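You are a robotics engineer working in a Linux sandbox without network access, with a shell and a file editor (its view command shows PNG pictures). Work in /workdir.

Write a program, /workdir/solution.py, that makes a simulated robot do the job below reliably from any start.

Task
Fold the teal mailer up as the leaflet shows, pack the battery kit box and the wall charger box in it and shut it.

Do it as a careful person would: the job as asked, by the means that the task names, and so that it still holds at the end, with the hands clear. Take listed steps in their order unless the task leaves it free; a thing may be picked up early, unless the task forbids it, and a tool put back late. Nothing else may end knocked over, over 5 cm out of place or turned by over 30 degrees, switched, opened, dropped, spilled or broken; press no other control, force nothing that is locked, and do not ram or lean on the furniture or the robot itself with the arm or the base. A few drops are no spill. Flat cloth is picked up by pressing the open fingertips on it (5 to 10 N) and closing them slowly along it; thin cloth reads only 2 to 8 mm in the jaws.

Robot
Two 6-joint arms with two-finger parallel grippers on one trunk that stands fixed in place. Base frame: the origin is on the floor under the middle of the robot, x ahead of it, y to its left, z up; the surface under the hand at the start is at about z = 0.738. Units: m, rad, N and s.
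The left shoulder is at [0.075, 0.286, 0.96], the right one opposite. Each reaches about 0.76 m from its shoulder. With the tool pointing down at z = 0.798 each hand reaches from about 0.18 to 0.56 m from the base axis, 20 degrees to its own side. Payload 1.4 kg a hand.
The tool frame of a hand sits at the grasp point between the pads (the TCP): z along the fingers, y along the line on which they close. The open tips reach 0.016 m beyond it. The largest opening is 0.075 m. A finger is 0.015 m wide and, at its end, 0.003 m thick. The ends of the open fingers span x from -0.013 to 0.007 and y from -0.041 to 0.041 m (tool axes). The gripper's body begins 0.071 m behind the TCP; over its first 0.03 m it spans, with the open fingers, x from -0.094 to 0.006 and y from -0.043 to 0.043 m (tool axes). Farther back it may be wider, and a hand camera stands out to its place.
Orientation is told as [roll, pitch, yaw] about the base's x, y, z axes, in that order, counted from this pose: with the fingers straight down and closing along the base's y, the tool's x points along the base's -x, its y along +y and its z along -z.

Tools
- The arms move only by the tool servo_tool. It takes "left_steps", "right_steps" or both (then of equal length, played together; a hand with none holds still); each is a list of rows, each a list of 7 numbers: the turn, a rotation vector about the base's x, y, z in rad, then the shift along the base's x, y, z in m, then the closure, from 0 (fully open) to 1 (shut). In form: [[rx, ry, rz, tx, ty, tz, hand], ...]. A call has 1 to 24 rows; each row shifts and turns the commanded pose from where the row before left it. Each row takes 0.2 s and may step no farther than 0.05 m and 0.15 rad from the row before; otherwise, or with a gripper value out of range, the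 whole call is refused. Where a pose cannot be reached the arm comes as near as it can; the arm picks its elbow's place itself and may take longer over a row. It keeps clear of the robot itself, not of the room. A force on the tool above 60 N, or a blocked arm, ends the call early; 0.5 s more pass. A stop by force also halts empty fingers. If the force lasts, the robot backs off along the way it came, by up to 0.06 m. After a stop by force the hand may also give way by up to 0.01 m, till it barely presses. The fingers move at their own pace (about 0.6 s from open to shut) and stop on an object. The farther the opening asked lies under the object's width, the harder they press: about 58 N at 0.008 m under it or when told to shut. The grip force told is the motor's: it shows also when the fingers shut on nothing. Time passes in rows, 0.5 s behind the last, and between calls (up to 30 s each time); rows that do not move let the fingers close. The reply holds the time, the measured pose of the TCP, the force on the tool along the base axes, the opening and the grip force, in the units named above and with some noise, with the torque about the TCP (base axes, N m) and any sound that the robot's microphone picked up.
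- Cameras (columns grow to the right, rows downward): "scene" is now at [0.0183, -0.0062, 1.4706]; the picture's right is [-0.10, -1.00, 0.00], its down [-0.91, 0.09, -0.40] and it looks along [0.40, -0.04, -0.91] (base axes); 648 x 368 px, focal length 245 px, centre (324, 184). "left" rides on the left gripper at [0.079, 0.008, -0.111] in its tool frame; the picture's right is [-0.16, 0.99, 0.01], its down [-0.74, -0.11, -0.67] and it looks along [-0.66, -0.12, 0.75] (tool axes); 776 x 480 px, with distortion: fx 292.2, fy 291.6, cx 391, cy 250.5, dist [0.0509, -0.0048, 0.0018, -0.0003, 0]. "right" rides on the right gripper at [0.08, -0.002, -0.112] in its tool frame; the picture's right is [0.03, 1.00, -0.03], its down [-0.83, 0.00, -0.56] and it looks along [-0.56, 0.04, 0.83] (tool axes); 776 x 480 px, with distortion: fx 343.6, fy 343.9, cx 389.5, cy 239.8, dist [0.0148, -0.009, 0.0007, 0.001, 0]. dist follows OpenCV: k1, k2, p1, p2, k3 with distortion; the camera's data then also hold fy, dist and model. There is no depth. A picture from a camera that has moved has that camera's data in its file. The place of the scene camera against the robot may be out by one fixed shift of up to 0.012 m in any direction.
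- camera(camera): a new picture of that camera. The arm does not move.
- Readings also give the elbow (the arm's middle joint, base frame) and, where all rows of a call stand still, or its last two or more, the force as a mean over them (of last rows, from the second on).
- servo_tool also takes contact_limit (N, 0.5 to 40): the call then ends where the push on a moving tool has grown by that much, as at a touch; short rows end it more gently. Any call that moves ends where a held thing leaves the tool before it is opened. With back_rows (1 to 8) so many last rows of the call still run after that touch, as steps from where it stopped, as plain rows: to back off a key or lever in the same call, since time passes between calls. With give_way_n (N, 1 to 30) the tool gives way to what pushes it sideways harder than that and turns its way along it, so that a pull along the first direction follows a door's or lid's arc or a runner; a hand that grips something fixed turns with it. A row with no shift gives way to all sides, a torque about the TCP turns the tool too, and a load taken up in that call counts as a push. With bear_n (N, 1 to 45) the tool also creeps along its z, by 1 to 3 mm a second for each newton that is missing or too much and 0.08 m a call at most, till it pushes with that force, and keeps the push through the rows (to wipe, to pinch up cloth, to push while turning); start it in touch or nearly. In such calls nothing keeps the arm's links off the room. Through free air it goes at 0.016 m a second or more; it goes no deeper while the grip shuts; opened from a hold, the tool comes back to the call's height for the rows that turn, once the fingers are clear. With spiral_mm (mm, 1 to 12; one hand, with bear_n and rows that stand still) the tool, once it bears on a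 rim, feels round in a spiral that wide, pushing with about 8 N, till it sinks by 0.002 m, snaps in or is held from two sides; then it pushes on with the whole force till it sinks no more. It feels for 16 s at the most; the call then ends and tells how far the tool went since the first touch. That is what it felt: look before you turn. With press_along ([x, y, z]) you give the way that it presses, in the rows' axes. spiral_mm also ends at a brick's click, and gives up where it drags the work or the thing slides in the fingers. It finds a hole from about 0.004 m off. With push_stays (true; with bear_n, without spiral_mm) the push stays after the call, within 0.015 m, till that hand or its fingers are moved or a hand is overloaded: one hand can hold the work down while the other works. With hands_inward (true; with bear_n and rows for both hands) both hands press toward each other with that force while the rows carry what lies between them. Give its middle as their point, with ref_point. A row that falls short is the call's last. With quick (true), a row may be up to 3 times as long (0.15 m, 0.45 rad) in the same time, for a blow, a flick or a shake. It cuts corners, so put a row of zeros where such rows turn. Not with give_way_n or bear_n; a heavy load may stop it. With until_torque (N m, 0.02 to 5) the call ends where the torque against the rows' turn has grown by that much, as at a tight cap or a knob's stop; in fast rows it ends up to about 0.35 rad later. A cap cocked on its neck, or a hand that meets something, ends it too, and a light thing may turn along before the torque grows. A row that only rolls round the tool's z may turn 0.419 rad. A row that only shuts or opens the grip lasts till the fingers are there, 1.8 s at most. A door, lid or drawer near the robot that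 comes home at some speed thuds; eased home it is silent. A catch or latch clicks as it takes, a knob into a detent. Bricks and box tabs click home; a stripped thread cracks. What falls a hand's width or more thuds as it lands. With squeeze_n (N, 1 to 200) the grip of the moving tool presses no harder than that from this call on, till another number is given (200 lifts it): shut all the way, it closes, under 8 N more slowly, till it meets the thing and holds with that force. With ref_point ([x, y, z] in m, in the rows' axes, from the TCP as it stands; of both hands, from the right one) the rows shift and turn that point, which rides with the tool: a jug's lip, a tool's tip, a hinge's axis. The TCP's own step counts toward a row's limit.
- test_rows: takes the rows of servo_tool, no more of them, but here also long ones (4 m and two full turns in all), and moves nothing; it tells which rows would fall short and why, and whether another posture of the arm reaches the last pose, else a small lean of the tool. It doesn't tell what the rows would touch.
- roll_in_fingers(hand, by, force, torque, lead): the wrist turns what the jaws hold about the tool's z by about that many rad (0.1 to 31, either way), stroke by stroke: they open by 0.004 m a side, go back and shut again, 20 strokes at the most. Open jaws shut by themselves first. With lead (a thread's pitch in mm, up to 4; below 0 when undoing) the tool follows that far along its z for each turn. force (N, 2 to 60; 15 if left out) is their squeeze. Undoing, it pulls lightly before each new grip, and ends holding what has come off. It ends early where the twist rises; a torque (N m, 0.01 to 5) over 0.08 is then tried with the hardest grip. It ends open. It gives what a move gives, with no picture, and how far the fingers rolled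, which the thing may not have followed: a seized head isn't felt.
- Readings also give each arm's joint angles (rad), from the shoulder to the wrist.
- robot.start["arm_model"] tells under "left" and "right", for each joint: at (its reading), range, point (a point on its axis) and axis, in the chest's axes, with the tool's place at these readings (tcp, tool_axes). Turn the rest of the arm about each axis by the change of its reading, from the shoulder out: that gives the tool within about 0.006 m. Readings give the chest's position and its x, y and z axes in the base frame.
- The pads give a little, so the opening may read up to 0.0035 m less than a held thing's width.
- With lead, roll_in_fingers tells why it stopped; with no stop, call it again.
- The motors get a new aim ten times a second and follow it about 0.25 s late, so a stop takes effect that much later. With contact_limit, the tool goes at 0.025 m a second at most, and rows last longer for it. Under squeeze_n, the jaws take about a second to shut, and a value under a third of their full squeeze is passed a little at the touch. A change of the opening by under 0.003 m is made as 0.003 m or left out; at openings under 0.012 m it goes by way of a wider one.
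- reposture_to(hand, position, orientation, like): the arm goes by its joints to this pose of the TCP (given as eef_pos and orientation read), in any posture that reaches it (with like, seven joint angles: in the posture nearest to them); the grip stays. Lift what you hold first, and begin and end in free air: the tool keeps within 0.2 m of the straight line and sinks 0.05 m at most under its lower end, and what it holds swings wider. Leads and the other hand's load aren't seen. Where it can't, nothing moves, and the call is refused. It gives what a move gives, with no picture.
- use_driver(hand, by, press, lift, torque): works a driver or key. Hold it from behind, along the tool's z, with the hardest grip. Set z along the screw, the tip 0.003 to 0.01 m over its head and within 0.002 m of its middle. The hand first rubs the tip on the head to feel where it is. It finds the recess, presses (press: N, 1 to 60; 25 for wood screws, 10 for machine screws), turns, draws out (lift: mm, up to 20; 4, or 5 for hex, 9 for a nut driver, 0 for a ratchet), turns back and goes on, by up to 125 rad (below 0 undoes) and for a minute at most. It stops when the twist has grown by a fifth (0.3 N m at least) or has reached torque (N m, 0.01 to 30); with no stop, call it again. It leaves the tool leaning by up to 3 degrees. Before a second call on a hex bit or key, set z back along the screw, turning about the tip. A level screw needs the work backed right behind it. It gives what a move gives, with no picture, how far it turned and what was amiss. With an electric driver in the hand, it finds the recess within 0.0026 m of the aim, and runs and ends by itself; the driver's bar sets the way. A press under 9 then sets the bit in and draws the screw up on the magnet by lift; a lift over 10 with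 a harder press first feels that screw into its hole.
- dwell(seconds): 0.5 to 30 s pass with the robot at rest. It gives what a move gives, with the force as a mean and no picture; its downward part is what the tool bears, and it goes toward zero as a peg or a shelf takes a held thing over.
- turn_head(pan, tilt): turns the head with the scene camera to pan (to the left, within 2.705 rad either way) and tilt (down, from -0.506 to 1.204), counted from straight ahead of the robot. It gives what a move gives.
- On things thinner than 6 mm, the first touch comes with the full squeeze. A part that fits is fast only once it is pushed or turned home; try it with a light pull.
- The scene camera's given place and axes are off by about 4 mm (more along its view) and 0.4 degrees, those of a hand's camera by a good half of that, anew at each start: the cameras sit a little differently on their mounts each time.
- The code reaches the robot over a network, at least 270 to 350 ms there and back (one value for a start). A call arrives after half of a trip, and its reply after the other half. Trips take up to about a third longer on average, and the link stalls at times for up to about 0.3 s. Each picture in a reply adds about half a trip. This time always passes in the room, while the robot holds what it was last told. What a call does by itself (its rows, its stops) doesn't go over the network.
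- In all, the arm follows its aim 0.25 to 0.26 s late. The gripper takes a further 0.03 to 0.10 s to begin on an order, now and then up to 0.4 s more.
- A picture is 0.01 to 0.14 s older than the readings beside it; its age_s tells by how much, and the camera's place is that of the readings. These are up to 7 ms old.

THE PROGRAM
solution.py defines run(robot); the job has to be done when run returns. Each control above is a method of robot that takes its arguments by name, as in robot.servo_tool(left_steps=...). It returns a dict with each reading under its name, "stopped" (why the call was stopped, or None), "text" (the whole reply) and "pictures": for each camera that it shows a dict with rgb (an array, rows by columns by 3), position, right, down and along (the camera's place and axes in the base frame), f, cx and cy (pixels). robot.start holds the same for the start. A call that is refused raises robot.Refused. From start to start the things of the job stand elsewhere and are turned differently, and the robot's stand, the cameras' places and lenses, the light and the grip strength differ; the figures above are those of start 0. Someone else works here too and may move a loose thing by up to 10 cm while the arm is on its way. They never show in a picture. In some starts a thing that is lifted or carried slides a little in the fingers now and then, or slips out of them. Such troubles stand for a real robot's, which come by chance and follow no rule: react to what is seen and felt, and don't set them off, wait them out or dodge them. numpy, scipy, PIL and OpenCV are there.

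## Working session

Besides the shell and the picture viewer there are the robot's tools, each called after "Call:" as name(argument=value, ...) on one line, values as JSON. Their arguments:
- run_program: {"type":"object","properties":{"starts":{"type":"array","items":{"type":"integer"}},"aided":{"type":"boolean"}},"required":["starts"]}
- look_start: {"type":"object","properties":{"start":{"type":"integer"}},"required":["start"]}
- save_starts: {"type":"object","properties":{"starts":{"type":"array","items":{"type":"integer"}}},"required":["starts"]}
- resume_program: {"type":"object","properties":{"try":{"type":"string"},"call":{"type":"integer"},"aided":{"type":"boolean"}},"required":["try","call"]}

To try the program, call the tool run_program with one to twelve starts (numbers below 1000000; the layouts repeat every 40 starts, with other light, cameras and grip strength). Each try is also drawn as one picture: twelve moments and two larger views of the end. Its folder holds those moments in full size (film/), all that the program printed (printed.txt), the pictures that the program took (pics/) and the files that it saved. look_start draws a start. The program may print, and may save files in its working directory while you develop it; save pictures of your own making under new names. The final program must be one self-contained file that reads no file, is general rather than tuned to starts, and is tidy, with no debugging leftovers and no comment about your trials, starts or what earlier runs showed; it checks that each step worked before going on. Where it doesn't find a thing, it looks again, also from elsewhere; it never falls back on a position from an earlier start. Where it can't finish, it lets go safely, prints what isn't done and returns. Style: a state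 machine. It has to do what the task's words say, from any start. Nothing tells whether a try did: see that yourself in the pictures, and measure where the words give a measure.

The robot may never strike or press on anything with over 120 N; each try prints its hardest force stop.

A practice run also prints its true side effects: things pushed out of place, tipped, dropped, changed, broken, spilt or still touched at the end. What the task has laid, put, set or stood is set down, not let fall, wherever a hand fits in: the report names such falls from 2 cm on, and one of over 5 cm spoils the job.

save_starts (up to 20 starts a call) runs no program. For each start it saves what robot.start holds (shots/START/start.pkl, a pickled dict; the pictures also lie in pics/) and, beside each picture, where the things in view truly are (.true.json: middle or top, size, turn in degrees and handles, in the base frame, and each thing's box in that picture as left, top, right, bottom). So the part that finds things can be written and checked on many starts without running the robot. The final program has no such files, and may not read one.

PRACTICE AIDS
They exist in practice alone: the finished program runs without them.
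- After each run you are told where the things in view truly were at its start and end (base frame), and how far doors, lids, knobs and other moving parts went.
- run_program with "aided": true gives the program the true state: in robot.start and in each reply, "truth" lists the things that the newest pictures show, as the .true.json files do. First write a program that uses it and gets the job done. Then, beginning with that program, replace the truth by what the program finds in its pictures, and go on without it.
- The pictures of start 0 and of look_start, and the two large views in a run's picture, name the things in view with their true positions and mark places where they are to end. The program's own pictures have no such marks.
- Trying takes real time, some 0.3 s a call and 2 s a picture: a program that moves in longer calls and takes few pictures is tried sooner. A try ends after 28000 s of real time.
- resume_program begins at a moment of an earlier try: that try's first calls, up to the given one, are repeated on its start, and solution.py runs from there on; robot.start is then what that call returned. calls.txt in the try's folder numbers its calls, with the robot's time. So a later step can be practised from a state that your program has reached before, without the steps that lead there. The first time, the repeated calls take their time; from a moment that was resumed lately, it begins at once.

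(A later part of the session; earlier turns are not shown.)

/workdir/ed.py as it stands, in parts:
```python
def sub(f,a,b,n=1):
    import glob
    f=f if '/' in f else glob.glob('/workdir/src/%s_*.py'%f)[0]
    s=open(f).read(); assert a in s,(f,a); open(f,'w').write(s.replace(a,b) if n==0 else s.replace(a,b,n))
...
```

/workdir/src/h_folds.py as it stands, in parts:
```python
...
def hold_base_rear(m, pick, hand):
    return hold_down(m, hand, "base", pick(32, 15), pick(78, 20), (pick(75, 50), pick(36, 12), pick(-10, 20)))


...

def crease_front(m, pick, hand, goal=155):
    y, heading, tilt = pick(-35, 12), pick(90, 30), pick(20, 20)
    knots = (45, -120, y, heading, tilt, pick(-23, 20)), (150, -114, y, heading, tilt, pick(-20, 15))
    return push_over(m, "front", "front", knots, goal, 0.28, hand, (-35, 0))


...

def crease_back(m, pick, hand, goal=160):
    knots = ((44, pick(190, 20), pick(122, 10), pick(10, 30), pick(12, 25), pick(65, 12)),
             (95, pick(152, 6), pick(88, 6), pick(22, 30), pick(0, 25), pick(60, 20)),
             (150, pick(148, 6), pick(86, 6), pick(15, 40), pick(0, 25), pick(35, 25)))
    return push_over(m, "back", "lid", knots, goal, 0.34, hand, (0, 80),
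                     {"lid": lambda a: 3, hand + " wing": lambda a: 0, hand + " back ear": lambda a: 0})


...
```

```bash
cd /workdir && cat src/m_job.py
```

```text
# ---------------------------------------------------------------- looking and handling

TABLE_ABOUT = 0.738


class Moved(Trouble):
    """A thing no longer lies where it was seen."""


def hidden_creases(m):
    """The creases that can hardly be seen under a side wall that is rolled over, or that the latched sides hold fast."""
    fast = ["front", "back", "left outer", "right outer"] if all(map(m.latched, HANDS)) else []
    return fast + [name for side in HANDS if m.angles[side + " outer"] > 30 for name in side_parts(side)[1 if m.rolled(side) else 3:]]


def doubts(m, changed=()):
    """How far the mailer may be off from what is known of it."""
    fast = [name for side in HANDS if m.latched(side) for name in (side + " outer", "front", "back")]
    creases = [0.5 if name in hidden_creases(m) else 12 if name in changed else 1.5 if name in fast else 6 if m.angles[name] > 6 else 2
               for name in NAMES[1:]]
    return spread(0.008, 0.05, creases, tilt=0.1 if 3 < m.angles["back"] < 35 else 0.002)


def track_mailer(views, states):
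    """Fit the mailer to pictures after a step that was to lead it through these states, and may have stopped short."""
    changed = [name for name in NAMES[1:] if np.ptp([state.angles[name] for state in states]) > 4]

    def best(guesses, *others):
        return max([*others, *(Sighting(views, guess, doubts(guess, changed)) for guess in guesses)], key=lambda s: s.score)

    def differ(a, b):
        return np.abs(a.stack - b.stack)[:, :3, :3].max() > 0.25 or np.abs(a.place - b.place)[:3, 3].max() > 0.015

    guesses = []
    for state in states[::-1]:
        rocked = [state.lying(), state.lying(state.angles["back"])] if 3 < state.angles["back"] < 70 else [state]
        guesses += [guess for guess in rocked if all(differ(guess, other) for other in guesses)]
    seen = best(guesses)
    for share, turn in ((0.5, 45), (0.35, 180)):
        if seen.share() < share:
            seen = best([search_mailer(views[-1], guess, turn) for guess in {states[0], states[-1]}], seen)
    for crease in NAMES[1:]:
        shares = [seen.share(name, unseen=crease not in changed) for name in NAMES if crease in (name, PANELS[name].parent)]
        if min(shares) < 0.4 and crease not in hidden_creases(seen.mailer):
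            angle = seen.best_angle(crease)
            if abs(angle - seen.mailer.angles[crease]) > 7:
                seen = best([seen.mailer.bent({crease: angle})], seen)
    return best([seen.mailer])


def parts(paths, first, last):
    return {path.hand: path.stops[first:last] for path in paths}


class Worker:
    """Keeps track of the mailer and the boxes, and carries motions out."""

    def __init__(self, robot):
        self.rig = Rig(robot)
        self.arms = self.rig.arms
        self.planner = Planner(self.arms)
        self.things = self.planner.things
        self.mailer = None
        self.table = None
        self.calibrated_at = None
        self.handling = None
        self.holder = None
        self.passed = []
        self.clicked = set()
        self.filled = False

    @property
    def cartons(self):
        return [self.things[name] for name in CARTONS if name in self.things]

    def plan(self, *choices, limit=0.016, tries=4):
        """Paths for the choice of motions that fits the room best."""
        fits = []
        for scatter in (0, 0.5, 0.7, 0.7)[:tries]:
            for motions in choices:
                fits.append(self.planner.fit(motions, scatter))
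            paths, lack, _ = min(fits, key=lambda fit: fit[2])
            if lack < 0.004:
                break
        if lack > limit:
            raise Trouble("there is no room for a motion")
        return paths

    def travel(self, goals, openings=None):
        """Bring the arms to these joint angles and openings, one after the other."""
        openings = dict.fromkeys(HANDS, 0.0) | (openings or {})

        def go(hand, q):
            arm = self.arms[hand]
            if np.allclose(q, arm.goal_q, atol=1e-3) and arm.opening == openings[hand]:
                return True
            room = self.planner.lacks(self.planner.bodies(hand, arm.goal_q, openings[hand]), self.mailer).max() < 0.002
            for opening in dict.fromkeys([openings[hand]] * int(room) + [arm.opening]):
                route = self.planner.route(hand, q, opening, self.mailer)
                if route:
                    self.rig.open_to(hand, opening)
                    if not opening and not arm.cargo and arm.width > 0.0012:
                        raise Trouble("the fingers have caught something")
                    self.rig.swing({hand: route})
                    self.rig.open_to(hand, openings[hand])
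                    return True
            return False

        waiting = [hand for hand, q in goals.items() if not go(hand, q)]
        if waiting and (waiting[1:] or len(goals) == 1) and not np.any(self.arms[OTHER[waiting[0]]].push):
            go(OTHER[waiting[0]], self.arms[OTHER[waiting[0]]].rest)
        if not all(go(hand, goals[hand]) for hand in waiting):
            raise Trouble("an arm finds no free way")

    def approach(self, paths):
        self.travel({path.hand: path.joints[0] for path in paths}, {path.hand: path.stops[0].opening for path in paths})

    def follow(self, path, first=1, last=None, holder=None):
        """Go along a part of a path; the holding hand braces against the push."""
        stops = path.stops[first:last]
        cuts = [0] + [k + 1 for k, stop in enumerate(stops[:-1]) if stop.exact or stop.then] + [len(stops)]
        for a, b in zip(cuts, cuts[1:]):
            moves, end = {path.hand: stops[a:b]}, stops[b - 1]
            if holder:
                held = holder.stops[-1]
                moves[holder.hand] = [replace(held, force=held.force - np.multiply(stop.force, [0.5, 0.5, 0]))
                                      for stop in stops[a:b]]
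            self.passed += [stop.mailer for stop in stops[a:b]]
            self.rig.move(moves)
            if end.then:
                getattr(self.rig, end.then)(path.hand, end)
            elif end.exact and np.any(end.force):
                self.rig.press_on(path.hand)
            elif end.exact:
                if np.linalg.norm(gap(self.arms[path.hand].tip, end.pose)[0]) > 0.011:
                    raise Trouble("something is in the way of the fingers")
                self.rig.settle([path.hand])

    def hold(self, holder):
        self.approach([holder])
        self.check_stayed()
        self.follow(holder)
        self.holder = holder.hand

    def let_go(self, holder):
        self.holder = None
        self.rig.move({holder.hand: holder.stops[-2::-1]})

    def withdraw(self):
        """Let go and draw each hand back along its fingers, as far as there is room."""
        holder, self.holder = self.holder, None
        for hand in sorted(HANDS, key=lambda hand: hand == holder):
            self.rig.relax(None if hand == holder else holder)
            arm = self.arms[hand]
            for back in (0.11, 0.08, 0.05, 0.025) if arm.tip[2, 3] < self.planner.table + 0.25 else ():
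                stop = Stop(pose(0.3 * back * EZ) @ arm.goal @ pose(-0.8 * back * EZ), arm.opening)
                q, miss = arm.solve(stop.pose, arm.goal_q)
                bodies = self.planner.bodies(hand, q, arm.opening)
                if max(miss - 0.01, 0.015 - deck_gap(bodies[1]), self.planner.lack_between(bodies, self.planner.bodies(OTHER[hand]))) < 0.005:
                    self.rig.move({hand: [stop]})
                    break

    def find_blank(self):
        """Find the flat blank from the head; the level that it lies on tells how the head's camera sits."""
        for pan in (0.1, 0.5, -0.3):
            self.rig.call("turn_head", pan=pan, tilt=1.05)
            view = self.rig.look("scene")
            view.cov = np.diag(np.repeat([0.002, 0.007], 3) ** 2)
            seen = Sighting([view], search_mailer(view, Mailer(pose([0.4, 0.1, TABLE_ABOUT]))), spread(0.01, 0.05, 0.1, 0.01))
            seen = Sighting([view], seen.mailer.lying(), spread(0.005, 0.02, 0.1, 0.01))
            if seen.share() > 0.55:
                self.rig.scene_fix = self.rig.scene_fix @ inv(view.pose) @ seen.cameras[0]
                view.pose = seen.cameras[0]
                self.mailer = Mailer(seen.mailer.lying().place)
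                self.planner.table = self.mailer.place[2, 3] - HALF_CARD
                return view
        raise Trouble("the flat mailer is not to be seen")

    def calibrate(self):
        """Learn each arm's errors from how the flat blank looks in its camera."""
        for hand, arm in self.arms.items():
            for figures in SURVEY:
                paths, lack, _ = self.planner.fit({hand: partial(survey, self.mailer, *figures)})
                if lack > 0.005:
                    continue
                self.approach(paths)
                seen = Sighting([self.rig.look(hand)], self.mailer, spread(1e-5, 1e-5, 0.01, 1e-5, 1e-5))
                if seen.counts[0] > 50 and seen.share() > 0.55:
                    arm.calibrate(seen.cameras[0], seen.cov[-6:, -6:])
            self.travel({hand: arm.rest})
            if len(arm.sightings) < 4:
                raise Trouble("a hand's camera does not find the mailer")
        self.calibrated_at = self.mailer.place

    def spot_cartons(self, views, within=0.16):
        """Note where the boxes lie, if so near to where they were; gives the names of those that no view shows."""
        missing = []
        for name in CARTONS:
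            known = self.things.get(name)
            found = [(misfit, carton) for view in views for misfit, carton in search_carton(view, name, self.mailer, self.planner.table)
                     if not known or np.linalg.norm(gap(known.place, carton.place)[0]) < within]
            if found:
                self.things[name] = min(found, key=lambda pair: pair[0])[1]
            else:
                missing.append(name)
        return missing

    def seek(self, name):
        """Look for a box with the hands' cameras, first where it was last seen."""
        spots = [self.things[name].place[:2, 3]] if name in self.things else []
        for x, y in spots + [(x, y) for y in (-0.15, -0.4, 0.1, 0.4) for x in (0.35, 0.55)]:
            hand = "right" if y < 0.15 else "left"
            with suppress(Trouble):
                self.approach(self.plan({hand: partial(look_at, self.mailer, np.array([x, y, self.planner.table]), 330, 70)}))
                if name not in self.spot_cartons([self.rig.look("scene"), self.rig.look(hand)], 0.6):
                    self.handling = None
                    return
        raise Trouble(f"the {name} is not to be found")

    def see(self):
        """See how the mailer and the boxes are now."""
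        views = [self.rig.look(name) for name in (*HANDS, "scene")]
        seen = track_mailer(views, [*self.passed, self.mailer])
        if seen.share() < 0.35:
            raise Trouble("the mailer does not look as it should")
        m = seen.mailer.lying(seen.mailer.tilt * (seen.mailer.tilt > 2))
        for side in filter(m.rolled, HANDS):
            m = m.bent(dict(zip(side_parts(side), [90] * 5 if side in self.clicked else [88, 50, 105, 90, 90])))
        self.clicked = set(filter(m.latched, HANDS))
        if len(self.clicked) == 2:
            m = m.bent({"front": 90, "back": 90})
        self.mailer = Mailer(pose((self.planner.table + HALF_CARD - m.hinge[2]) * EZ) @ m.place, m.angles)
        if not self.filled:
            self.spot_cartons(views[::-1])

    def observe(self, expected=None):
        """Step back and look."""
        self.passed.insert(0, self.mailer)
        self.mailer = expected or self.mailer
        self.approach(self.plan({hand: partial(watch, self.mailer) for hand in HANDS}, limit=0.05))
        for hand in HANDS:
            self.rig.fix_aim(hand)
        self.see()
        self.passed = []

    def check_stayed(self):
        """Make sure that nobody has moved the mailer while the arms were on their way."""
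        seen = Sighting([self.rig.look("scene")], self.mailer, doubts(self.mailer))
        shift, turn = gap(self.mailer.place, seen.mailer.place)
        if len(seen.fits) > 25 and (seen.share() < 0.35 or np.linalg.norm(shift) > 0.005 or abs(turn[2]) > 0.04):
            raise Moved("the mailer has been moved")

    def begin(self, *choices):
        paths = self.plan(*choices)
        self.approach(paths[::-1])
        self.check_stayed()
        return paths

    def pairs(self, motion, hold, hands=HANDS):
        return [{hand: partial(motion, self.mailer.lying()), OTHER[hand]: partial(hold, self.mailer)} for hand in hands]

    def fold(self, motion, hold, hands=HANDS):
        """One of these hands makes the motion while the other holds the mailer."""
        work, holder = self.plan(*self.pairs(motion, hold, hands))
        self.hold(holder)
        self.mailer = holder.stops[-1].mailer
        self.approach([work])
        self.rig.clicks, held = 0, sum(stop.held for stop in work.stops)
        try:
            self.follow(work, last=held, holder=holder)
        finally:
            if motion is fold_side:
                self.passed.append(self.mailer.bent(dict(zip(side_parts(work.hand), SPRUNG_SIDE))))
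                self.clicked |= {work.hand} if self.rig.clicks else set()
            if motion is tuck_flap:
                self.passed.append(self.mailer.bent(MISSED_TUCK))
        self.let_go(holder)
        if work.stops[held:]:
            self.follow(work, held)
        self.observe(work.stops[-1].mailer)

    def flatten(self):
        """Tip the mailer back onto its base."""
        holder, = self.plan(*({hand: partial(hold_base, self.mailer)} for hand in HANDS))
        self.hold(holder)
        self.let_go(holder)
        self.observe(self.mailer.lying())

    def slide_mailer(self, spot):
        m = self.mailer.lying()
        way = sliding_way(m, self.table, spot)
        if m.angles["lid"] > 25 and self.filled:
            holds = [dict.fromkeys(HANDS, hold_rim)]
        elif any(map(m.latched, HANDS)):
            holds = [{hand: hold_wall} for hand in filter(m.latched, HANDS)]
        elif m.angles["front"] > 25:
            holds = [{hand: hold_front} for hand in HANDS]
        else:
            holds = [dict.fromkeys(HANDS, partial(hold_corner, 1 if m.heading + spot[2] > 0 else -1))]
        paths = self.begin(*({hand: partial(drag, hold, way) for hand, hold in choice.items()} for choice in holds))
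        self.passed += way
        self.rig.move(parts(paths, 1, 2))
        self.rig.settle([path.hand for path in paths], 0.002, 2)
        self.rig.move(parts(paths, 2, 4))
        self.rig.slide(parts(paths, 4, -4))
        self.rig.move(parts(paths, -4, None))
        self.observe(way[-1])

    def reach_carton(self, hand, name, motion):
        """Bring the hand over a box and look at it from there; gives the path for where the box truly lies."""
        for _ in range(3):
            guess = self.things[name]
            path, = self.plan({hand: motion(guess)}, tries=1)
            self.approach([path])
            found, misfit = fit_carton(self.rig.look(hand), guess, self.mailer)
            if misfit > 0.3:
                break
            self.things[name] = found = found.facing(guess.heading)
            if np.linalg.norm((spot_of(found) - spot_of(guess))[:2]) < 0.012 and np.cos(found.heading - guess.heading) > 0.98:
                return self.plan({hand: motion(found)}, tries=1)[0]
        raise Moved(f"the {name} has been moved")

    def grips(self, hand, carton, goals, height):
        """The box, turned the way that the hand takes it, and the first of the goals that it can be carried to."""
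        def fits(end, goal, height):
            return self.planner.fit({hand: partial(shift_carton, self.mailer, goal, height, end)})[1] < 0.005

        away = unit(carton.place[:2, 3] - SHOULDER[hand])
        ends = [end for end in map(carton.facing, (carton.heading, carton.heading + np.pi))
                if end.place[:2, 0] @ away > -0.3 and fits(end, end.place, 0.02)]
        return next(((end, goal) for goal, end in product(goals, ends) if fits(end, goal, height)), None)

    def carry(self, name, goals_for, height):
        """Carry a box to the first that suits of a hand's goals; a box that can't be gripped is drawn nearer instead."""
        self.handling, carton = name, self.things[name]
        distance = {hand: np.linalg.norm(carton.place[:2, 3] - SHOULDER[hand]) for hand in HANDS}
        for hand in sorted(HANDS, key=lambda hand: distance[hand] + 0.1 * SIDE[hand]):
            if stretch(hand, spot_of(carton)[None])[0] < 0.11:
                self.travel({OTHER[hand]: self.arms[OTHER[hand]].rest})
                if grip := self.grips(hand, carton, goals_for(hand), height):
                    self.things[name], goal = grip
                    self.move_carton(hand, name, goal, height)
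                    break
        else:
            hand = min(HANDS, key=distance.get)
            self.travel({OTHER[hand]: self.arms[OTHER[hand]].rest})
            goal = nearer_spot(carton, hand, self.table, taken(self.mailer, [other for other in self.cartons if other is not carton]))
            self.follow(self.reach_carton(hand, name, lambda carton: partial(draw_carton, self.mailer, goal, carton)))
            self.things[name] = replace(carton, place=goal)
        self.seek(name)

    def move_carton(self, hand, name, goal, height):
        rig, arm = self.rig, self.arms[hand]
        path = self.reach_carton(hand, name, lambda carton: partial(shift_carton, self.mailer, goal, height, carton))
        over, _, around, above, there = path.stops
        self.follow(path, last=3)
        rig.open_to(hand, 0, squeeze_n=7)
        carton = self.things[name]
        if abs(arm.width - carton.size[1]) > 0.008:
            raise Trouble(f"the fingers have missed the {name}")
        arm.cargo = replace(self.things.pop(name), place=inv(around.pose) @ carton.place)
        try:
            rig.move({hand: [replace(over, opening=0)]})
            self.travel({hand: path.joints[3]})
            rig.settle([hand])
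            self.check_stayed()
        except Trouble:
            if arm.width > 0.02:
                self.travel({hand: path.joints[0]})
                self.set_down(hand, around, over)
            raise
        else:
            self.set_down(hand, there, above)
        finally:
            if arm.cargo:
                self.things[name], arm.cargo = replace(carton, place=pose([*arm.tip[:2, 3], self.table.z])), None

    def set_down(self, hand, there, above):
        rig, arm = self.rig, self.arms[hand]
        rig.move({hand: [there.shifted(0.012 * EZ, opening=0, exact=False)]})
        rig.settle([hand])
        rig.move({hand: [there.shifted(-0.001 * EZ, opening=0, speed=0.03)]})
        carton, arm.cargo = arm.cargo, None
        self.things[carton.name] = replace(carton, place=there.pose @ carton.place)
        rig.open_to(hand, there.opening, squeeze_n=200)
        rig.move({hand: [above]})


# ---------------------------------------------------------------- the job

class Stuck(Exception):
    """A step has been tried too often."""


class Job(Worker):
    """A state machine. Each state checks its step against what was last seen and names the next state;
    after anything is done to the mailer, the checks begin again from the first."""

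    def __init__(self, robot):
        super().__init__(robot)
        self.tries = Counter()
        self.state = "survey"

    def count(self, step, most=4):
        self.tries[step] += 1
        if self.tries[step] > most:
            raise Stuck(f"{step} did not work")

    def attempt(self, motion, hold, side=None):
        self.count(f"{side or ''} {motion.__name__}".strip().replace("_", " "))
        self.fold(motion, hold, [side] if side else HANDS)
        return "clear"

    def packed(self, carton):
        corners = apply(inv(self.mailer.place), carton.points(FLANKS))
        return bool((np.abs(corners[..., :2]) < [0.071, 0.107]).all())

    def survey(self):
        self.count("finding the things")
        self.rig.swing({hand: [arm.rest] for hand, arm in self.arms.items()})
        view = self.find_blank()
        missing = self.spot_cartons([view])
        self.calibrate()
        for name in missing:
            self.seek(name)
        self.table = self.things["surroundings"] = Table(view, self.mailer, self.cartons)
        return "clear"

    def clear(self):
        """Put the boxes out of the way of the folding."""
        if all(map(self.mailer.latched, HANDS)):
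            return "finish" if self.mailer.closed else "place"
        zone = working_zone(self.mailer, self.table)
        for carton in sorted(self.cartons, key=lambda carton: carton.place[0, 3]):
            others = taken(self.mailer, [other for other in self.cartons if other is not carton])
            spots = partial(parking_spots, carton, table=self.table, zone=zone, others=others)
            now, best = crowding(carton, [spot_of(carton), spot_of(replace(carton, place=spots("right")[0]))], zone)
            step = f"moving the {carton.name} aside"
            if now > best + (0.04 if self.tries[step] else 0.005) and self.tries[step] < 6:
                self.count(step, 6)
                self.carry(carton.name, spots, 0.035)
                return "clear"
        return "place"

    def place(self):
        """Slide the mailer to where both hands can work on it."""
        m = self.mailer.lying()
        spot = best_spot(m, self.table)
        now, best = awkwardness(m, self.table, np.array([spot_of(m), spot]))
        if now > best + 2 and np.linalg.norm((spot - spot_of(m)) * [1, 0.6, 0.15]) > 0.008 and self.mailer.tilt < 10 and self.tries["sliding the mailer"] < 12:
            self.count("sliding the mailer", 12)
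            self.slide_mailer(spot)
            return "clear"
        if max(m.angles.values()) < 4 and np.linalg.norm(gap(self.calibrated_at, m.place)[0]) > 0.08:
            self.travel({hand: arm.rest for hand, arm in self.arms.items()})
            self.mailer = Mailer(m.place)
            self.calibrate()
        return "walls"

    def walls(self):
        angles = self.mailer.angles
        if angles["back"] < 16 or angles["front"] < 25:
            self.attempt(raise_front, hold_back)
            # A lid that has not come up was caught under the leaflet's edge.
            self.table.margin += 0.012 * (self.mailer.angles["back"] < 16 and self.mailer.angles["front"] > 25)
            return "clear"
        if self.mailer.tilt > 4:
            self.count("laying the base flat")
            self.flatten()
            return "clear"
        if angles["back"] < 35:
            return self.attempt(raise_back, hold_base)
        if angles["back"] < 70 and max(angles[side + " back ear"] for side in HANDS) < 45:
            return self.attempt(crease_back, hold_side)
        if angles["front"] < 70 and max(angles[side + " front ear"] for side in HANDS) < 45:
            return self.attempt(crease_front, hold_base_rear)
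        return "ears"

    def ears(self):
        for side in HANDS:
            for ear, motion in ((" back ear", crease_back_ear), (" front ear", twist_front_ear)):
                if self.mailer.angles[side + ear] < 66 and self.mailer.angles[side + " outer"] < 20:
                    return self.attempt(motion, hold_side, side)
        return "sides"

    def sides(self):
        m = self.mailer
        for side in (side for side in HANDS if not m.latched(side)):
            outer, top, inner = (m.angles[name] for name in side_parts(side)[:3])
            tries = self.tries[f"{side} fold side"]
            if m.point(side + " inner", 0, SIDE[side] * 250)[2] - m.place[2, 3] < 0.01 + 0.004 * tries and outer < 30:
                return self.attempt(lift_side, hold_inside, side)
            if outer < 32 and top + inner > 60:
                return self.attempt(pull_side, hold_inside, side)
            for wall, motion in (("front", stand_front), ("back", stand_back)):
                if m.angles[wall] < 83 and self.tries["stand " + wall] <= tries and not m.latched(OTHER[side]):
                    self.tries["stand " + wall] += 1
                    self.fold(motion, hold_side, [side])
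                    return "clear"
            return self.attempt(fold_side, hold_inside, side)
        return "pack"

    def pack(self):
        for carton, y in zip(self.cartons, (0.033, -0.038)):
            if not self.packed(carton):
                self.count(f"packing the {carton.name}", 6)
                self.carry(carton.name, lambda hand: [self.mailer.place @ pose([0.002, y, HALF_CARD])], 0.09)
                return "clear"
        self.filled = True
        for carton in self.cartons:
            del self.things[carton.name]
        return "flaps"

    def flaps(self):
        angles = self.mailer.angles
        if angles["lid"] < 25:
            for side in HANDS:
                if angles[side + " wing"] < 38:
                    return self.attempt(twist_wing, hold_wall, side)
            if angles["flap"] < 36:
                return self.attempt(twist_flap, hold_wall)
        return "shut"

    def shut(self):
        m = self.mailer
        if m.angles["lid"] < 28:
            self.count("leading the wings in")
            paths = self.begin({hand: partial(lead_wings, m) for hand in HANDS})
            self.passed += [stop.mailer for stop in paths[0].stops]
            self.rig.move(parts(paths, 1, 2))
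            self.rig.settle(HANDS)
            self.rig.move(parts(paths, 2, None))
            self.observe(paths[0].stops[-1].mailer.bent({"lid": 45}))
            return "clear"
        return self.attempt(lift_lid if m.angles["lid"] > 58 and m.angles["flap"] < 80 else tuck_flap, hold_rim)

    def recover(self):
        """Let go, step back and look again."""
        self.count("recovering", 16)
        self.withdraw()
        if not self.table:
            return "survey"
        with suppress(Trouble):
            self.see()
        self.observe()
        if self.handling:
            self.seek(self.handling)
        return "clear"

    def finish(self):
        self.travel({hand: arm.rest for hand, arm in self.arms.items()})
        return "done"

    def give_up(self):
        with suppress(Trouble):
            self.withdraw()
            if self.mailer:
                self.finish()
        return "done"

    def step(self):
        try:
            self.state = getattr(self, self.state)()
        except Stuck as why:
            print(f"Not done: {why}, so the mailer is not folded, packed and shut.")
            self.state = "give_up"
        except Trouble as why:
            print(f"In state {self.state}: {why}")
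            self.state = "recover"


def run(robot):
    job = Job(robot)
    while job.state != "done":
        job.step()
```

```bash
cd /workdir && cat src/e_rig.py; cat ed.py; cat lg.sh; cat mk.sh
```

```text
# ---------------------------------------------------------------- the robot as a whole

class Trouble(Exception):
    """A step did not work out."""


def attitude(heading, tilt=0.0, roll=0.0):
    """A hand's turn, in degrees: its body lies towards the heading from its tips; tilt swings the tips that way."""
    return rotv(heading * DEG * EZ) @ rotv(roll * DEG * EX) @ rotv(-tilt * DEG * EY) @ TOOL_DOWN


@dataclass
class Stop:
    """A pose of the fingertips on a path, the opening (mm) and push (N) there, and what the mailer does then.

    The fingers may touch and clasp what is named. The push acts at a point told from the fingertips."""
    pose: np.ndarray
    opening: float = 0.0
    force: tuple = (0.0, 0.0, 0.0)
    mailer: Mailer = None
    touch: tuple = ()
    clasp: tuple = ()
    speed: float = 0.08
    pause: int = 0
    exact: bool = False
    then: str = None
    held: bool = True
    at: tuple = (0.0, 0.0, 0.0)

    def shifted(self, by, **changes):
        return replace(self, pose=pose(by) @ self.pose, **changes)

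    def rows_from(self, last):
        shift, turn = gap(last.pose, self.pose)
        return 1 + int(max(np.linalg.norm(shift) / (0.2 * self.speed), np.linalg.norm(turn) / min(0.1, 1.5 * self.speed),
                           np.linalg.norm(np.subtract(self.force, last.force)) / min(4, 80 * self.speed),
                           abs(self.opening - last.opening) / 8 * (self.speed < 0.07)))


class Rig:
    """Moves the fingertips to true poses and takes pictures."""

    def __init__(self, robot):
        self.robot = robot
        self.arms = {hand: Arm(robot.start, hand) for hand in HANDS}
        self.scene_fix = np.eye(4)
        self.clicks = 0

    def call(self, name, **arguments):
        try:
            reply = getattr(self.robot, name)(**arguments)
        except self.robot.Refused as refusal:
            raise Trouble(f"a call was refused: {refusal}") from refusal
        for arm in self.arms.values():
            arm.take(reply)
        self.clicks += sum(line.count("click") for line in reply["text"].split("\n") if line.startswith("heard"))
        return reply

    def look(self, name):
        view = View(name, self.robot.camera(camera=name)["pictures"][name])
        if name == "scene":
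            view.pose = view.pose @ self.scene_fix
        else:
            arm = self.arms[name]
            arm.q = arm.solve_read(view.pose @ inv(arm.mount), arm.q)
            view.pose = arm.true_camera(arm.q, arm.way)
            doubt = np.interp(len(arm.sightings), [0, 1, 5, 7], [6, 3.5, 2.5, 1])
            view.cov = np.diag(np.repeat([0.003, 0.012], 3) * doubt) ** 2
        for hand, arm in self.arms.items():
            balls = arm.balls(arm.q, arm.width / MM)
            view.hide(np.vstack([balls[:2 * len(FINGER) + 25], balls[-6:]]) if hand == name else balls)
        return view

    def send(self, aims, **options):
        """Send one call's worth of aims. Gives how many are done, and why the call was cut short if it was."""
        rows, ends = {hand: [] for hand in aims}, [0]
        count = len(next(iter(aims.values())))
        for k in range(int(np.ceil(count / np.ceil(count / 22)))):
            gaps = {hand: gap(self.arms[hand].aim, aims[hand][k][0]) for hand in aims}
            pieces = 1 + int(max(max(np.linalg.norm(shift) / 0.048, np.linalg.norm(turn) / 0.145)
                                 for shift, turn in gaps.values()))
            if k and ends[-1] + pieces > 24:
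                break
            ends.append(ends[-1] + pieces)
            for hand, (shift, turn) in gaps.items():
                self.arms[hand].aim, opening = aims[hand][k]
                rows[hand] += [np.r_[turn / pieces, shift / pieces, np.clip(1 - opening / WIDE, 0, 1)].tolist()] * pieces
        reply = self.call("servo_tool", **{hand + "_steps": rows[hand] for hand in aims}, **options)
        why = reply["stopped"] or next((line for line in reply["text"].split("\n") if "out of reach" in line), None)
        if not why:
            return len(ends) - 1, None
        for hand in HANDS if reply["stopped"] else aims:
            self.arms[hand].aim, self.arms[hand].aim_known = read_pose(reply, hand), False
        row = re.search(r"row (\d+)", why)
        return int(np.searchsorted(ends, int(row[1]) if row else 1)) - 1, why

    def play(self, aims, **options):
        """Go through lists of aims. Card that slips from the fingers, or a row a little short, is no reason to stop."""
        hitches, carrying = 0, any(self.arms[hand].cargo for hand in aims)
        while any(aims.values()):
            done, why = self.send(aims, **options)
            if why:
                hitches += 1
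                short = re.search(r"short by ([\d.]+) m", why)
                done += bool(short)
                if hitches > 8 or not (float(short[1]) < 0.05 if short else "left the tool" in why and not carrying):
                    raise Trouble(why)
            aims = {hand: rest[done:] for hand, rest in aims.items()}

    def fix_aim(self, hand):
        """After a call that was cut short, tell the robot the hand's aim anew."""
        arm = self.arms[hand]
        turn = Rotation.from_matrix(arm.aim[:3, :3] @ TOOL_DOWN).as_euler("xyz")
        if arm.aim_known:
            return
        with suppress(Trouble):
            self.call("reposture_to", hand=hand, position=arm.aim[:3, 3].tolist(), orientation=turn.tolist(),
                      like=np.insert(arm.aim_q, 2, 0).tolist())
            arm.aim_known = True

    def move(self, paths, **options):
        """Lead the fingertips along straight lines through stops; the hands pass their k-th stops together."""
        arms = {hand: self.arms[hand] for hand in paths}
        last = {hand: Stop(arm.goal, arm.opening, arm.push) for hand, arm in arms.items()}
        rows, first = {hand: [] for hand in paths}, {hand: arm.opening for hand, arm in arms.items()}
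        for stops in zip(*paths.values()):
            stops = dict(zip(paths, stops))
            count = max(stops[hand].rows_from(last[hand]) for hand in paths)
            for hand, arm in arms.items():
                a, b = last[hand], stops[hand]
                arm.push_at = b.at
                for u in np.arange(1, count + 1) / count:
                    arm.push = (1 - u) * np.asarray(a.force) + u * np.asarray(b.force)
                    arm.opening = (1 - u) * a.opening + u * b.opening
                    rows[hand].append(arm.row_to(arm.solve(blend(a.pose, b.pose, u), arm.goal_q)[0]))
                rows[hand] += [arm.row_to(arm.goal_q)] * max(stop.pause for stop in stops.values())
            last = stops
        if any(opening != first[hand] for hand in paths for _, opening in rows[hand]):
            # The fingers answer about a row sooner than the arm.
            for hand in paths:
                aims, openings = zip(*rows[hand])
                rows[hand] = list(zip(aims + aims[-1:], (first[hand],) + openings))
        self.play(rows, **options)

    def settle(self, hands, within=0.0012, tries=3):
        """Trim the aims until the fingertips rest where they should."""
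        for _ in range(tries):
            rows = {}
            for hand in hands:
                arm = self.arms[hand]
                if np.linalg.norm(gap(arm.tip, arm.goal)[0]) > within:
                    goal = arm.goal_q
                    short = goal - arm.q
                    arm.trim += 0.8 * short * (short * arm.way > 0)
                    arm.trim += 0.5 * short * (short * arm.way <= 0)
                    arm.goal_q = goal - short * (np.abs(short) > 0.002)
                    rows[hand] = [arm.row_to(goal)]
            if not rows:
                return
            self.play(rows)

    def steady(self, hand, stop):
        self.settle([hand], 0.002)

    def check_hold(self, hand, stop):
        if np.linalg.norm(gap(self.arms[hand].tip, stop.pose)[0]) > 0.022:
            raise Trouble("the finger has slipped off the edge")

    def check_pinch(self, hand, stop):
        if self.arms[hand].width < 0.0008:
            raise Trouble("the fingers have missed the card")

    def press_on(self, hand, within=0.001, tries=5):
        """Push harder until the fingertips have got as far as they should against what resists them."""
        arm = self.arms[hand]
        way = unit(arm.push)
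        for _ in range(tries):
            short = gap(arm.tip, arm.goal)[0] @ way
            if short < within:
                return
            stiffness = 1 / (way @ arm.compliance() @ way)
            self.move({hand: [Stop(arm.goal, arm.opening, arm.push + min(3.0, 0.3 + stiffness * short) * way)]})

    def slide(self, paths):
        """Drag what the hands hold along these stops, and pull harder at the end until it has come all the way."""
        arms = {hand: self.arms[hand] for hand in paths}
        offsets = {hand: gap(arm.tip, arm.goal)[0] for hand, arm in arms.items()}
        self.move(paths)
        for _ in range(4):
            shorts = {hand: (gap(arm.tip, arm.goal)[0] - offsets[hand]) * [1, 1, 0] for hand, arm in arms.items()}
            if max(map(np.linalg.norm, shorts.values())) < 0.004:
                return
            self.move({hand: [Stop(arm.goal, arm.opening, arm.push + np.clip(200 * shorts[hand], -1.5, 1.5), pause=1)]
                       for hand, arm in arms.items()})

    def ratchet(self, hand, stop):
        """Squeeze again and again until the doubled wall is as thin as it should be."""
        arm, stop = self.arms[hand], replace(stop, speed=0.08)
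        for _ in range(8):
            if arm.width > 0.0105:
                self.move({hand: [replace(stop, opening=arm.width / MM + 7, pause=1), stop]})
        if arm.width < 0.005:
            raise Trouble("the side wall has slipped from the fingers")

    def press_home(self, hand, stop):
        """Press as hard as the robot allows, with the fingers loose and rocked against the wall by turns, until the tabs click."""
        arm = self.arms[hand]
        for rock in (-4, 2, -5, 5, -3):
            more = np.clip(49 - np.linalg.norm(arm.force), -4, min(6, 52 - np.linalg.norm(arm.push)))
            rocked = pose(stop.at, rotv(SIDE[hand] * rock * DEG * stop.pose[0, :3])) @ pose(np.negative(stop.at))
            self.move({hand: [replace(stop, pose=stop.pose @ rocked, opening=stop.opening + 4 * (rock < 0),
                                      force=arm.push + more * unit(arm.push))]})
            if self.clicks and rock > 0:
                return

    def relax(self, holder=None):
        """Let the arms rest where they are and open the fingers; only a hand that holds the mailer down goes on doing so."""
        for hand, arm in self.arms.items():
            arm.push, arm.trim, arm.goal_q = -10.0 * (hand == holder) * EZ, np.zeros(6), arm.q
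            if not arm.cargo and arm.width > 0.001 and hand != holder:
                arm.opening = np.clip(arm.width / MM + 12, 44, WIDE)
        self.play({hand: [arm.row_to(arm.q)] * 3 for hand, arm in self.arms.items()}, squeeze_n=200)

    def open_to(self, hand, opening, **options):
        if opening != self.arms[hand].opening:
            self.arms[hand].opening = opening
            self.play({hand: [(self.arms[hand].aim, opening)]}, **options)

    def swing(self, routes):
        """Go by the joints through these lists of joint angles, all hands in the same time."""
        ways, lengths = {}, {}
        for hand, route in routes.items():
            arm = self.arms[hand]
            knots = [arm.goal_q, *route]
            ways[hand] = np.vstack([knots[0]] + [np.linspace(a, b, 9)[1:] for a, b in zip(knots, knots[1:])])
            poses = [arm.chain(q)[0] for q in ways[hand]]
            lengths[hand] = np.cumsum([0] + [max(np.linalg.norm(shift) / 0.04, np.linalg.norm(turn) / 0.13, 1e-6)
                                             for shift, turn in map(gap, poses, poses[1:])])
        sizes = np.r_[0.3, np.ones(int(max(length[-1] for length in lengths.values()))), 0.5, 0.2, 0.06]
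        rows = {}
        for hand, length in lengths.items():
            arm, rows[hand] = self.arms[hand], []
            for u in np.cumsum(sizes) / sizes.sum() * length[-1]:
                arm.trim *= 0.7
                rows[hand].append(arm.row_to(np.array([np.interp(u, length, joint) for joint in ways[hand].T])))
        self.play(rows)
        for hand in routes:
            self.arms[hand].learn_lag()
def sub(f,a,b,n=1):
    import glob
    f=f if '/' in f else glob.glob('/workdir/src/%s_*.py'%f)[0]
    s=open(f).read(); assert a in s,(f,a); open(f,'w').write(s.replace(a,b) if n==0 else s.replace(a,b,n))
def cut(f,a,b,new=''):
    import glob
    f=f if '/' in f else glob.glob('/workdir/src/%s_*.py'%f)[0]
    s=open(f).read(); i=s.index(a); j=s.index(b,i+1) if b else len(s); open(f,'w').write(s[:i]+new+s[j:])
for d in "$@"; do for f in runs/$d*/log.txt; do echo "== $f"; sed 's/ [lr][TI]=[0-9()]*//g; s/  */ /g' $f | grep -v "true *$" | cut -c1-170; done; done
cat src/[a-y]_*.py src/z_dev.py $1 > solution.py; [ -n "$2" ] && echo "FROM=('$2',$3)" >> solution.py; python3 -m py_compile solution.py
```

```bash
cd /workdir && python3 - <<'E'
from ed import *
sub('h','def crease_front(m, pick, hand, goal=155)','def crease_front(m, pick, hand, goal=145)')
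sub('h','def crease_back(m, pick, hand, goal=160)','def crease_back(m, pick, hand, goal=145)')
sub('h','''pick(78, 20), (pick(75, 50), pick(36, 12), pick(-10, 20)))''','''pick(78, 20), (pick(75, 50), pick(36, 12), pick(-10, 20)), force=28)''')
E
cat src/z_dev.py; cat exp/f0.py; sh mk.sh exp/f0.py
```

```text
import pickle, time, os, traceback, glob, hashlib
np.set_printoptions(precision=1, suppress=True, linewidth=200)
TRUE={n:'teal mailer '+{'front':'front wall','back':'back wall','flap':'tuck flap'}.get(n,n.replace('wing','lid wing').replace('outer','outer wall').replace('inner','inner wall').replace('top','wall top')) for n in PANELS if n!='base'}
SHORT={n:{'lid':'lid','flap':'flap'}.get(n,''.join(w[0] if w in HANDS else w[0].upper() for w in n.split())) for n in TRUE}
def log(*a,end='\n'):
    with open('log.txt','a') as f: f.write(' '.join(map(str,a))+end)
def key_of(r): return hashlib.md5(repr([r.get(k) for k in ('left_eef_pos','right_eef_pos','left_joint angles','right_joint angles','left_force')]).encode()).hexdigest()[:8]
class Spy:
    def __init__(s, robot, n=0):
        s.r=robot; s.n=n; s.start=robot.start; s.Refused=robot.Refused; s.truth={}; s.note(robot.start); s.last=robot.start; s.t=0
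    def note(s, r):
        for t in r.get('truth') or []: s.truth[t['name']]=t; t['n']=s.n
        s.t=r.get('time_s',0)
    def __getattr__(s, name):
        f=getattr(s.r,name)
        def g(**k):
            s.n+=1; r=f(**k); s.last=r
            if name=='camera': s.note(r)
            for l in r['text'].split('\n'):
                if not any(l.startswith(p) for p in ('left_','right_','time_s','chest','head pan','left joints','right joints','taken','stops so far')): log('   [%d] %s'%(s.n,l[:110]))
            return r
        return g
def plain(o):
    if isinstance(o,Spy): return None
    if isinstance(o,Counter): return o
    if isinstance(o,dict): return {k:plain(v) for k,v in o.items()}
    if isinstance(o,list): return [plain(v) for v in o]
    if isinstance(o,View): return ('__view__',o.name,dict(rgb=o.rgb,f=o.focal[0],fy=o.focal[1],cx=o.centre[0]+.5,cy=o.centre[1]+.5,dist=o.dist,position=o.pose[:3,3],right=o.pose[:3,0],down=o.pose[:3,1],along=o.pose[:3,2]),o.cov,np.packbits(o.free))
    if type(o).__name__ in ('Job','Rig','Arm','Planner','Mailer','Carton','Table'): return ('__obj__',type(o).__name__,plain(o.__dict__))
    return o
def rich(o):
    if isinstance(o,Counter): return o
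    if isinstance(o,dict): return {k:rich(v) for k,v in o.items()}
    if isinstance(o,list): return [rich(v) for v in o]
    if isinstance(o,tuple) and o and isinstance(o[0],str):
        if o[0]=='__obj__':
            c=globals()[o[1]]; x=c.__new__(c); x.__dict__.update(rich(o[2])); return Mailer(x.place,x.angles) if c is Mailer else x
        if o[0]=='__view__':
            v=View(o[1],o[2]); v.cov=o[3]; v.free=np.unpackbits(o[4])[:v.free.size].reshape(v.free.shape); return v
    return o
def load(path,robot=None):
    n,st=pickle.load(open(path,'rb')); job=rich(st)
    job.arms=job.planner.arms=job.rig.arms; job.things=job.planner.things
    job.rig.robot=Spy(robot,n) if robot else None
    job.__dict__.setdefault('clicked',set()); job.__dict__.setdefault('holder',None); job.__dict__.setdefault('filled',False)
    return job
def ck(run,n=None): return load(sorted(glob.glob('/workdir/runs/%s/ck_%s_*.pkl'%(run+'*'*(len(run)==3),'*' if n is None else '%04d'%n)))[-1])
def fm(v,k=1000,p=0): return ','.join('%.*f'%(p,x*k) for x in v)
def told(paths): return ' '.join("%s%s%s"%(p.hand[0], str(np.round(p.values).astype(int).tolist()).replace(' ',''), " ".join("%s%d@%d" % (n, l.max() / MM, l.argmax()) for n, l in zip("RMTDO", p.lacks.T) if l.max() > 0.003)) for p in paths)
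def hook(cls,name):
    def deco(f):
        old=getattr(cls,name); setattr(cls,name,lambda *a,**k:f(old,*a,**k))
    return deco
def instrument(job):
    S=job.rig.robot; G=globals(); G['print']=log; tr=track_mailer
    def track(views,states):
        t0=time.process_time(); seen=tr(views,states); before,expected=states[0],states[-1]; m=seen.mailer; T={n:S.truth[t]['now'] for n,t in TRUE.items() if t in S.truth and S.truth[t]['n']>S.n-3}
        pickle.dump(plain(dict(views=views,states=list(states),true=T)),open('sight_%04d.pkl'%S.n,'wb'))
        log(' %d saw %.2f'%(S.n,seen.share()),'@%s/%.1f'%(fm(m.place[:2,3]),m.heading/DEG) if np.linalg.norm((spot_of(m)-spot_of(before))*[1,1,.1])>.003 else '','tilt%.1f'%(np.arccos(m.place[2,2])/DEG) if m.place[2,2]<.9997 else '',
            *['%s=%.0f%s'%(SHORT[n],a,'(%.0f)'%T[n] if abs(T.get(n,a)-a)>3 else '') for n,a in m.angles.items() if abs(a-before.angles[n])>4 or abs(a-expected.angles[n])>8 or abs(T.get(n,a)-a)>6],'%.0fs'%(time.process_time()-t0))
        return seen
    G['track_mailer']=track
    @hook(Worker,'plan')
    def _(old,s,*c,**k):
        t=time.process_time(); name=next(iter(c[0].values())).func.__name__; lim=k.pop('limit',None); p=old(s,*c,limit=9,**k); l=s.planner.lacks_of(p); b=l[-len(p[0].stops):]
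        if name not in ('watch','look_at','shift_carton') or l.max()>0.004: log('%d PLAN'%S.n,name,told(p),'B%d@%d'%(b.max()/MM,b.argmax()) if b.max()>.003 else '','%.0fs'%(time.process_time()-t))
        if l.max()>(lim or old.__kwdefaults__['limit']): raise Trouble("there is no room for a motion")
        return p
    @hook(Rig,'move')
    def _(old,s,paths,**k):
        if STEP and WATCH[0]<=S.n<WATCH[1] and len(next(iter(paths.values())))>1:
            for i in range(len(next(iter(paths.values())))): s.move({h:p[i:i+1] for h,p in paths.items()},**k)
            return
        try: old(s,paths,**k)
        finally:
            B=inv(job.mailer.lying().place)
            with open('moves.txt','a') as f: f.write('%d'%S.n+''.join(' |%s %s e%s F%s p%s w%.1f q%.2f'%(h[0],fm((B@a.tip)[:3,3]),fm(B[:3,:3]@gap(a.goal,a.tip)[0],p=1),fm(B[:3,:3]@a.force,1),fm(B[:3,:3]@a.push,1),a.width*1000,a.q[2]) for h,a in s.arms.items() if h in paths or np.any(a.push))+'\n')
        if WATCH[0]<=S.n<WATCH[1]:
            for c in WATCH[2:]: s.look(c)
            t=S.truth.get('teal mailer back wall'); log('   %d true'%S.n,'@%s/%.0f'%(fm(t['pivot']),np.arctan2(t['axis'][0],-t['axis'][1])/DEG) if t and t['n']>S.n-3 else '',*['%s=%.0f'%(SHORT[n],S.truth[t]['now']) for n,t in TRUE.items() if t in S.truth and S.truth[t]['n']>S.n-3 and abs(S.truth[t]['now']-job.mailer.angles[n])>3])
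    @hook(Worker,'spot_cartons')
    def _(old,s,*a):
        was=dict(s.things); r=old(s,*a)
        for c in s.cartons:
            if c.name not in was or np.linalg.norm(gap(c.place,was[c.name].place)[0])>0.006 or abs(np.sin(c.heading-was[c.name].heading))>0.1: log('  box',c.name[0],fm(c.place[:2,3]),'%.0f'%(c.heading/DEG),'was %s %.0f'%(fm(was[c.name].place[:2,3]),was[c.name].heading/DEG) if c.name in was else '')
        return r
    @hook(Arm,'calibrate')
    def _(old,s,*a): s.fit=old(s,*a)
    @hook(Worker,'calibrate')
    def _(old,s):
        old(s); log('cal',*[np.round(a.fit,1) for a in s.arms.values()])
WATCH=(0,0); UNTIL=lambda job:False; SETUP=lambda job:None
def run(robot):
    if robot.start.get('time_s',9)>1:
        f=glob.glob('/workdir/runs/%s/ck_%04d*.pkl'%FROM) or glob.glob('/workdir/runs/%s*/ck_%04d*.pkl'%FROM)
        job=load(f[-1],robot); log('resumed',f[-1])
    else: job=Job(Spy(robot))
    instrument(job); S=job.rig.robot; saved=S.n; t0=time.time(); r0=job.tries['recovering']
    try:
        SETUP(job)
        while job.state!='done' and not UNTIL(job) and job.tries['recovering']<r0+MOST:
            job.step()
            if S.n>saved:
                saved=S.n; pickle.dump((S.n,plain(job)),open('ck_%04d_.pkl'%S.n,'wb'))
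    except Exception: log(traceback.format_exc()[-900:])
    log('END',job.state,S.n,'real %.0f cpu %.0f'%(time.time()-t0,time.process_time()))
MOST=4; STEP=False
MOST=3
```

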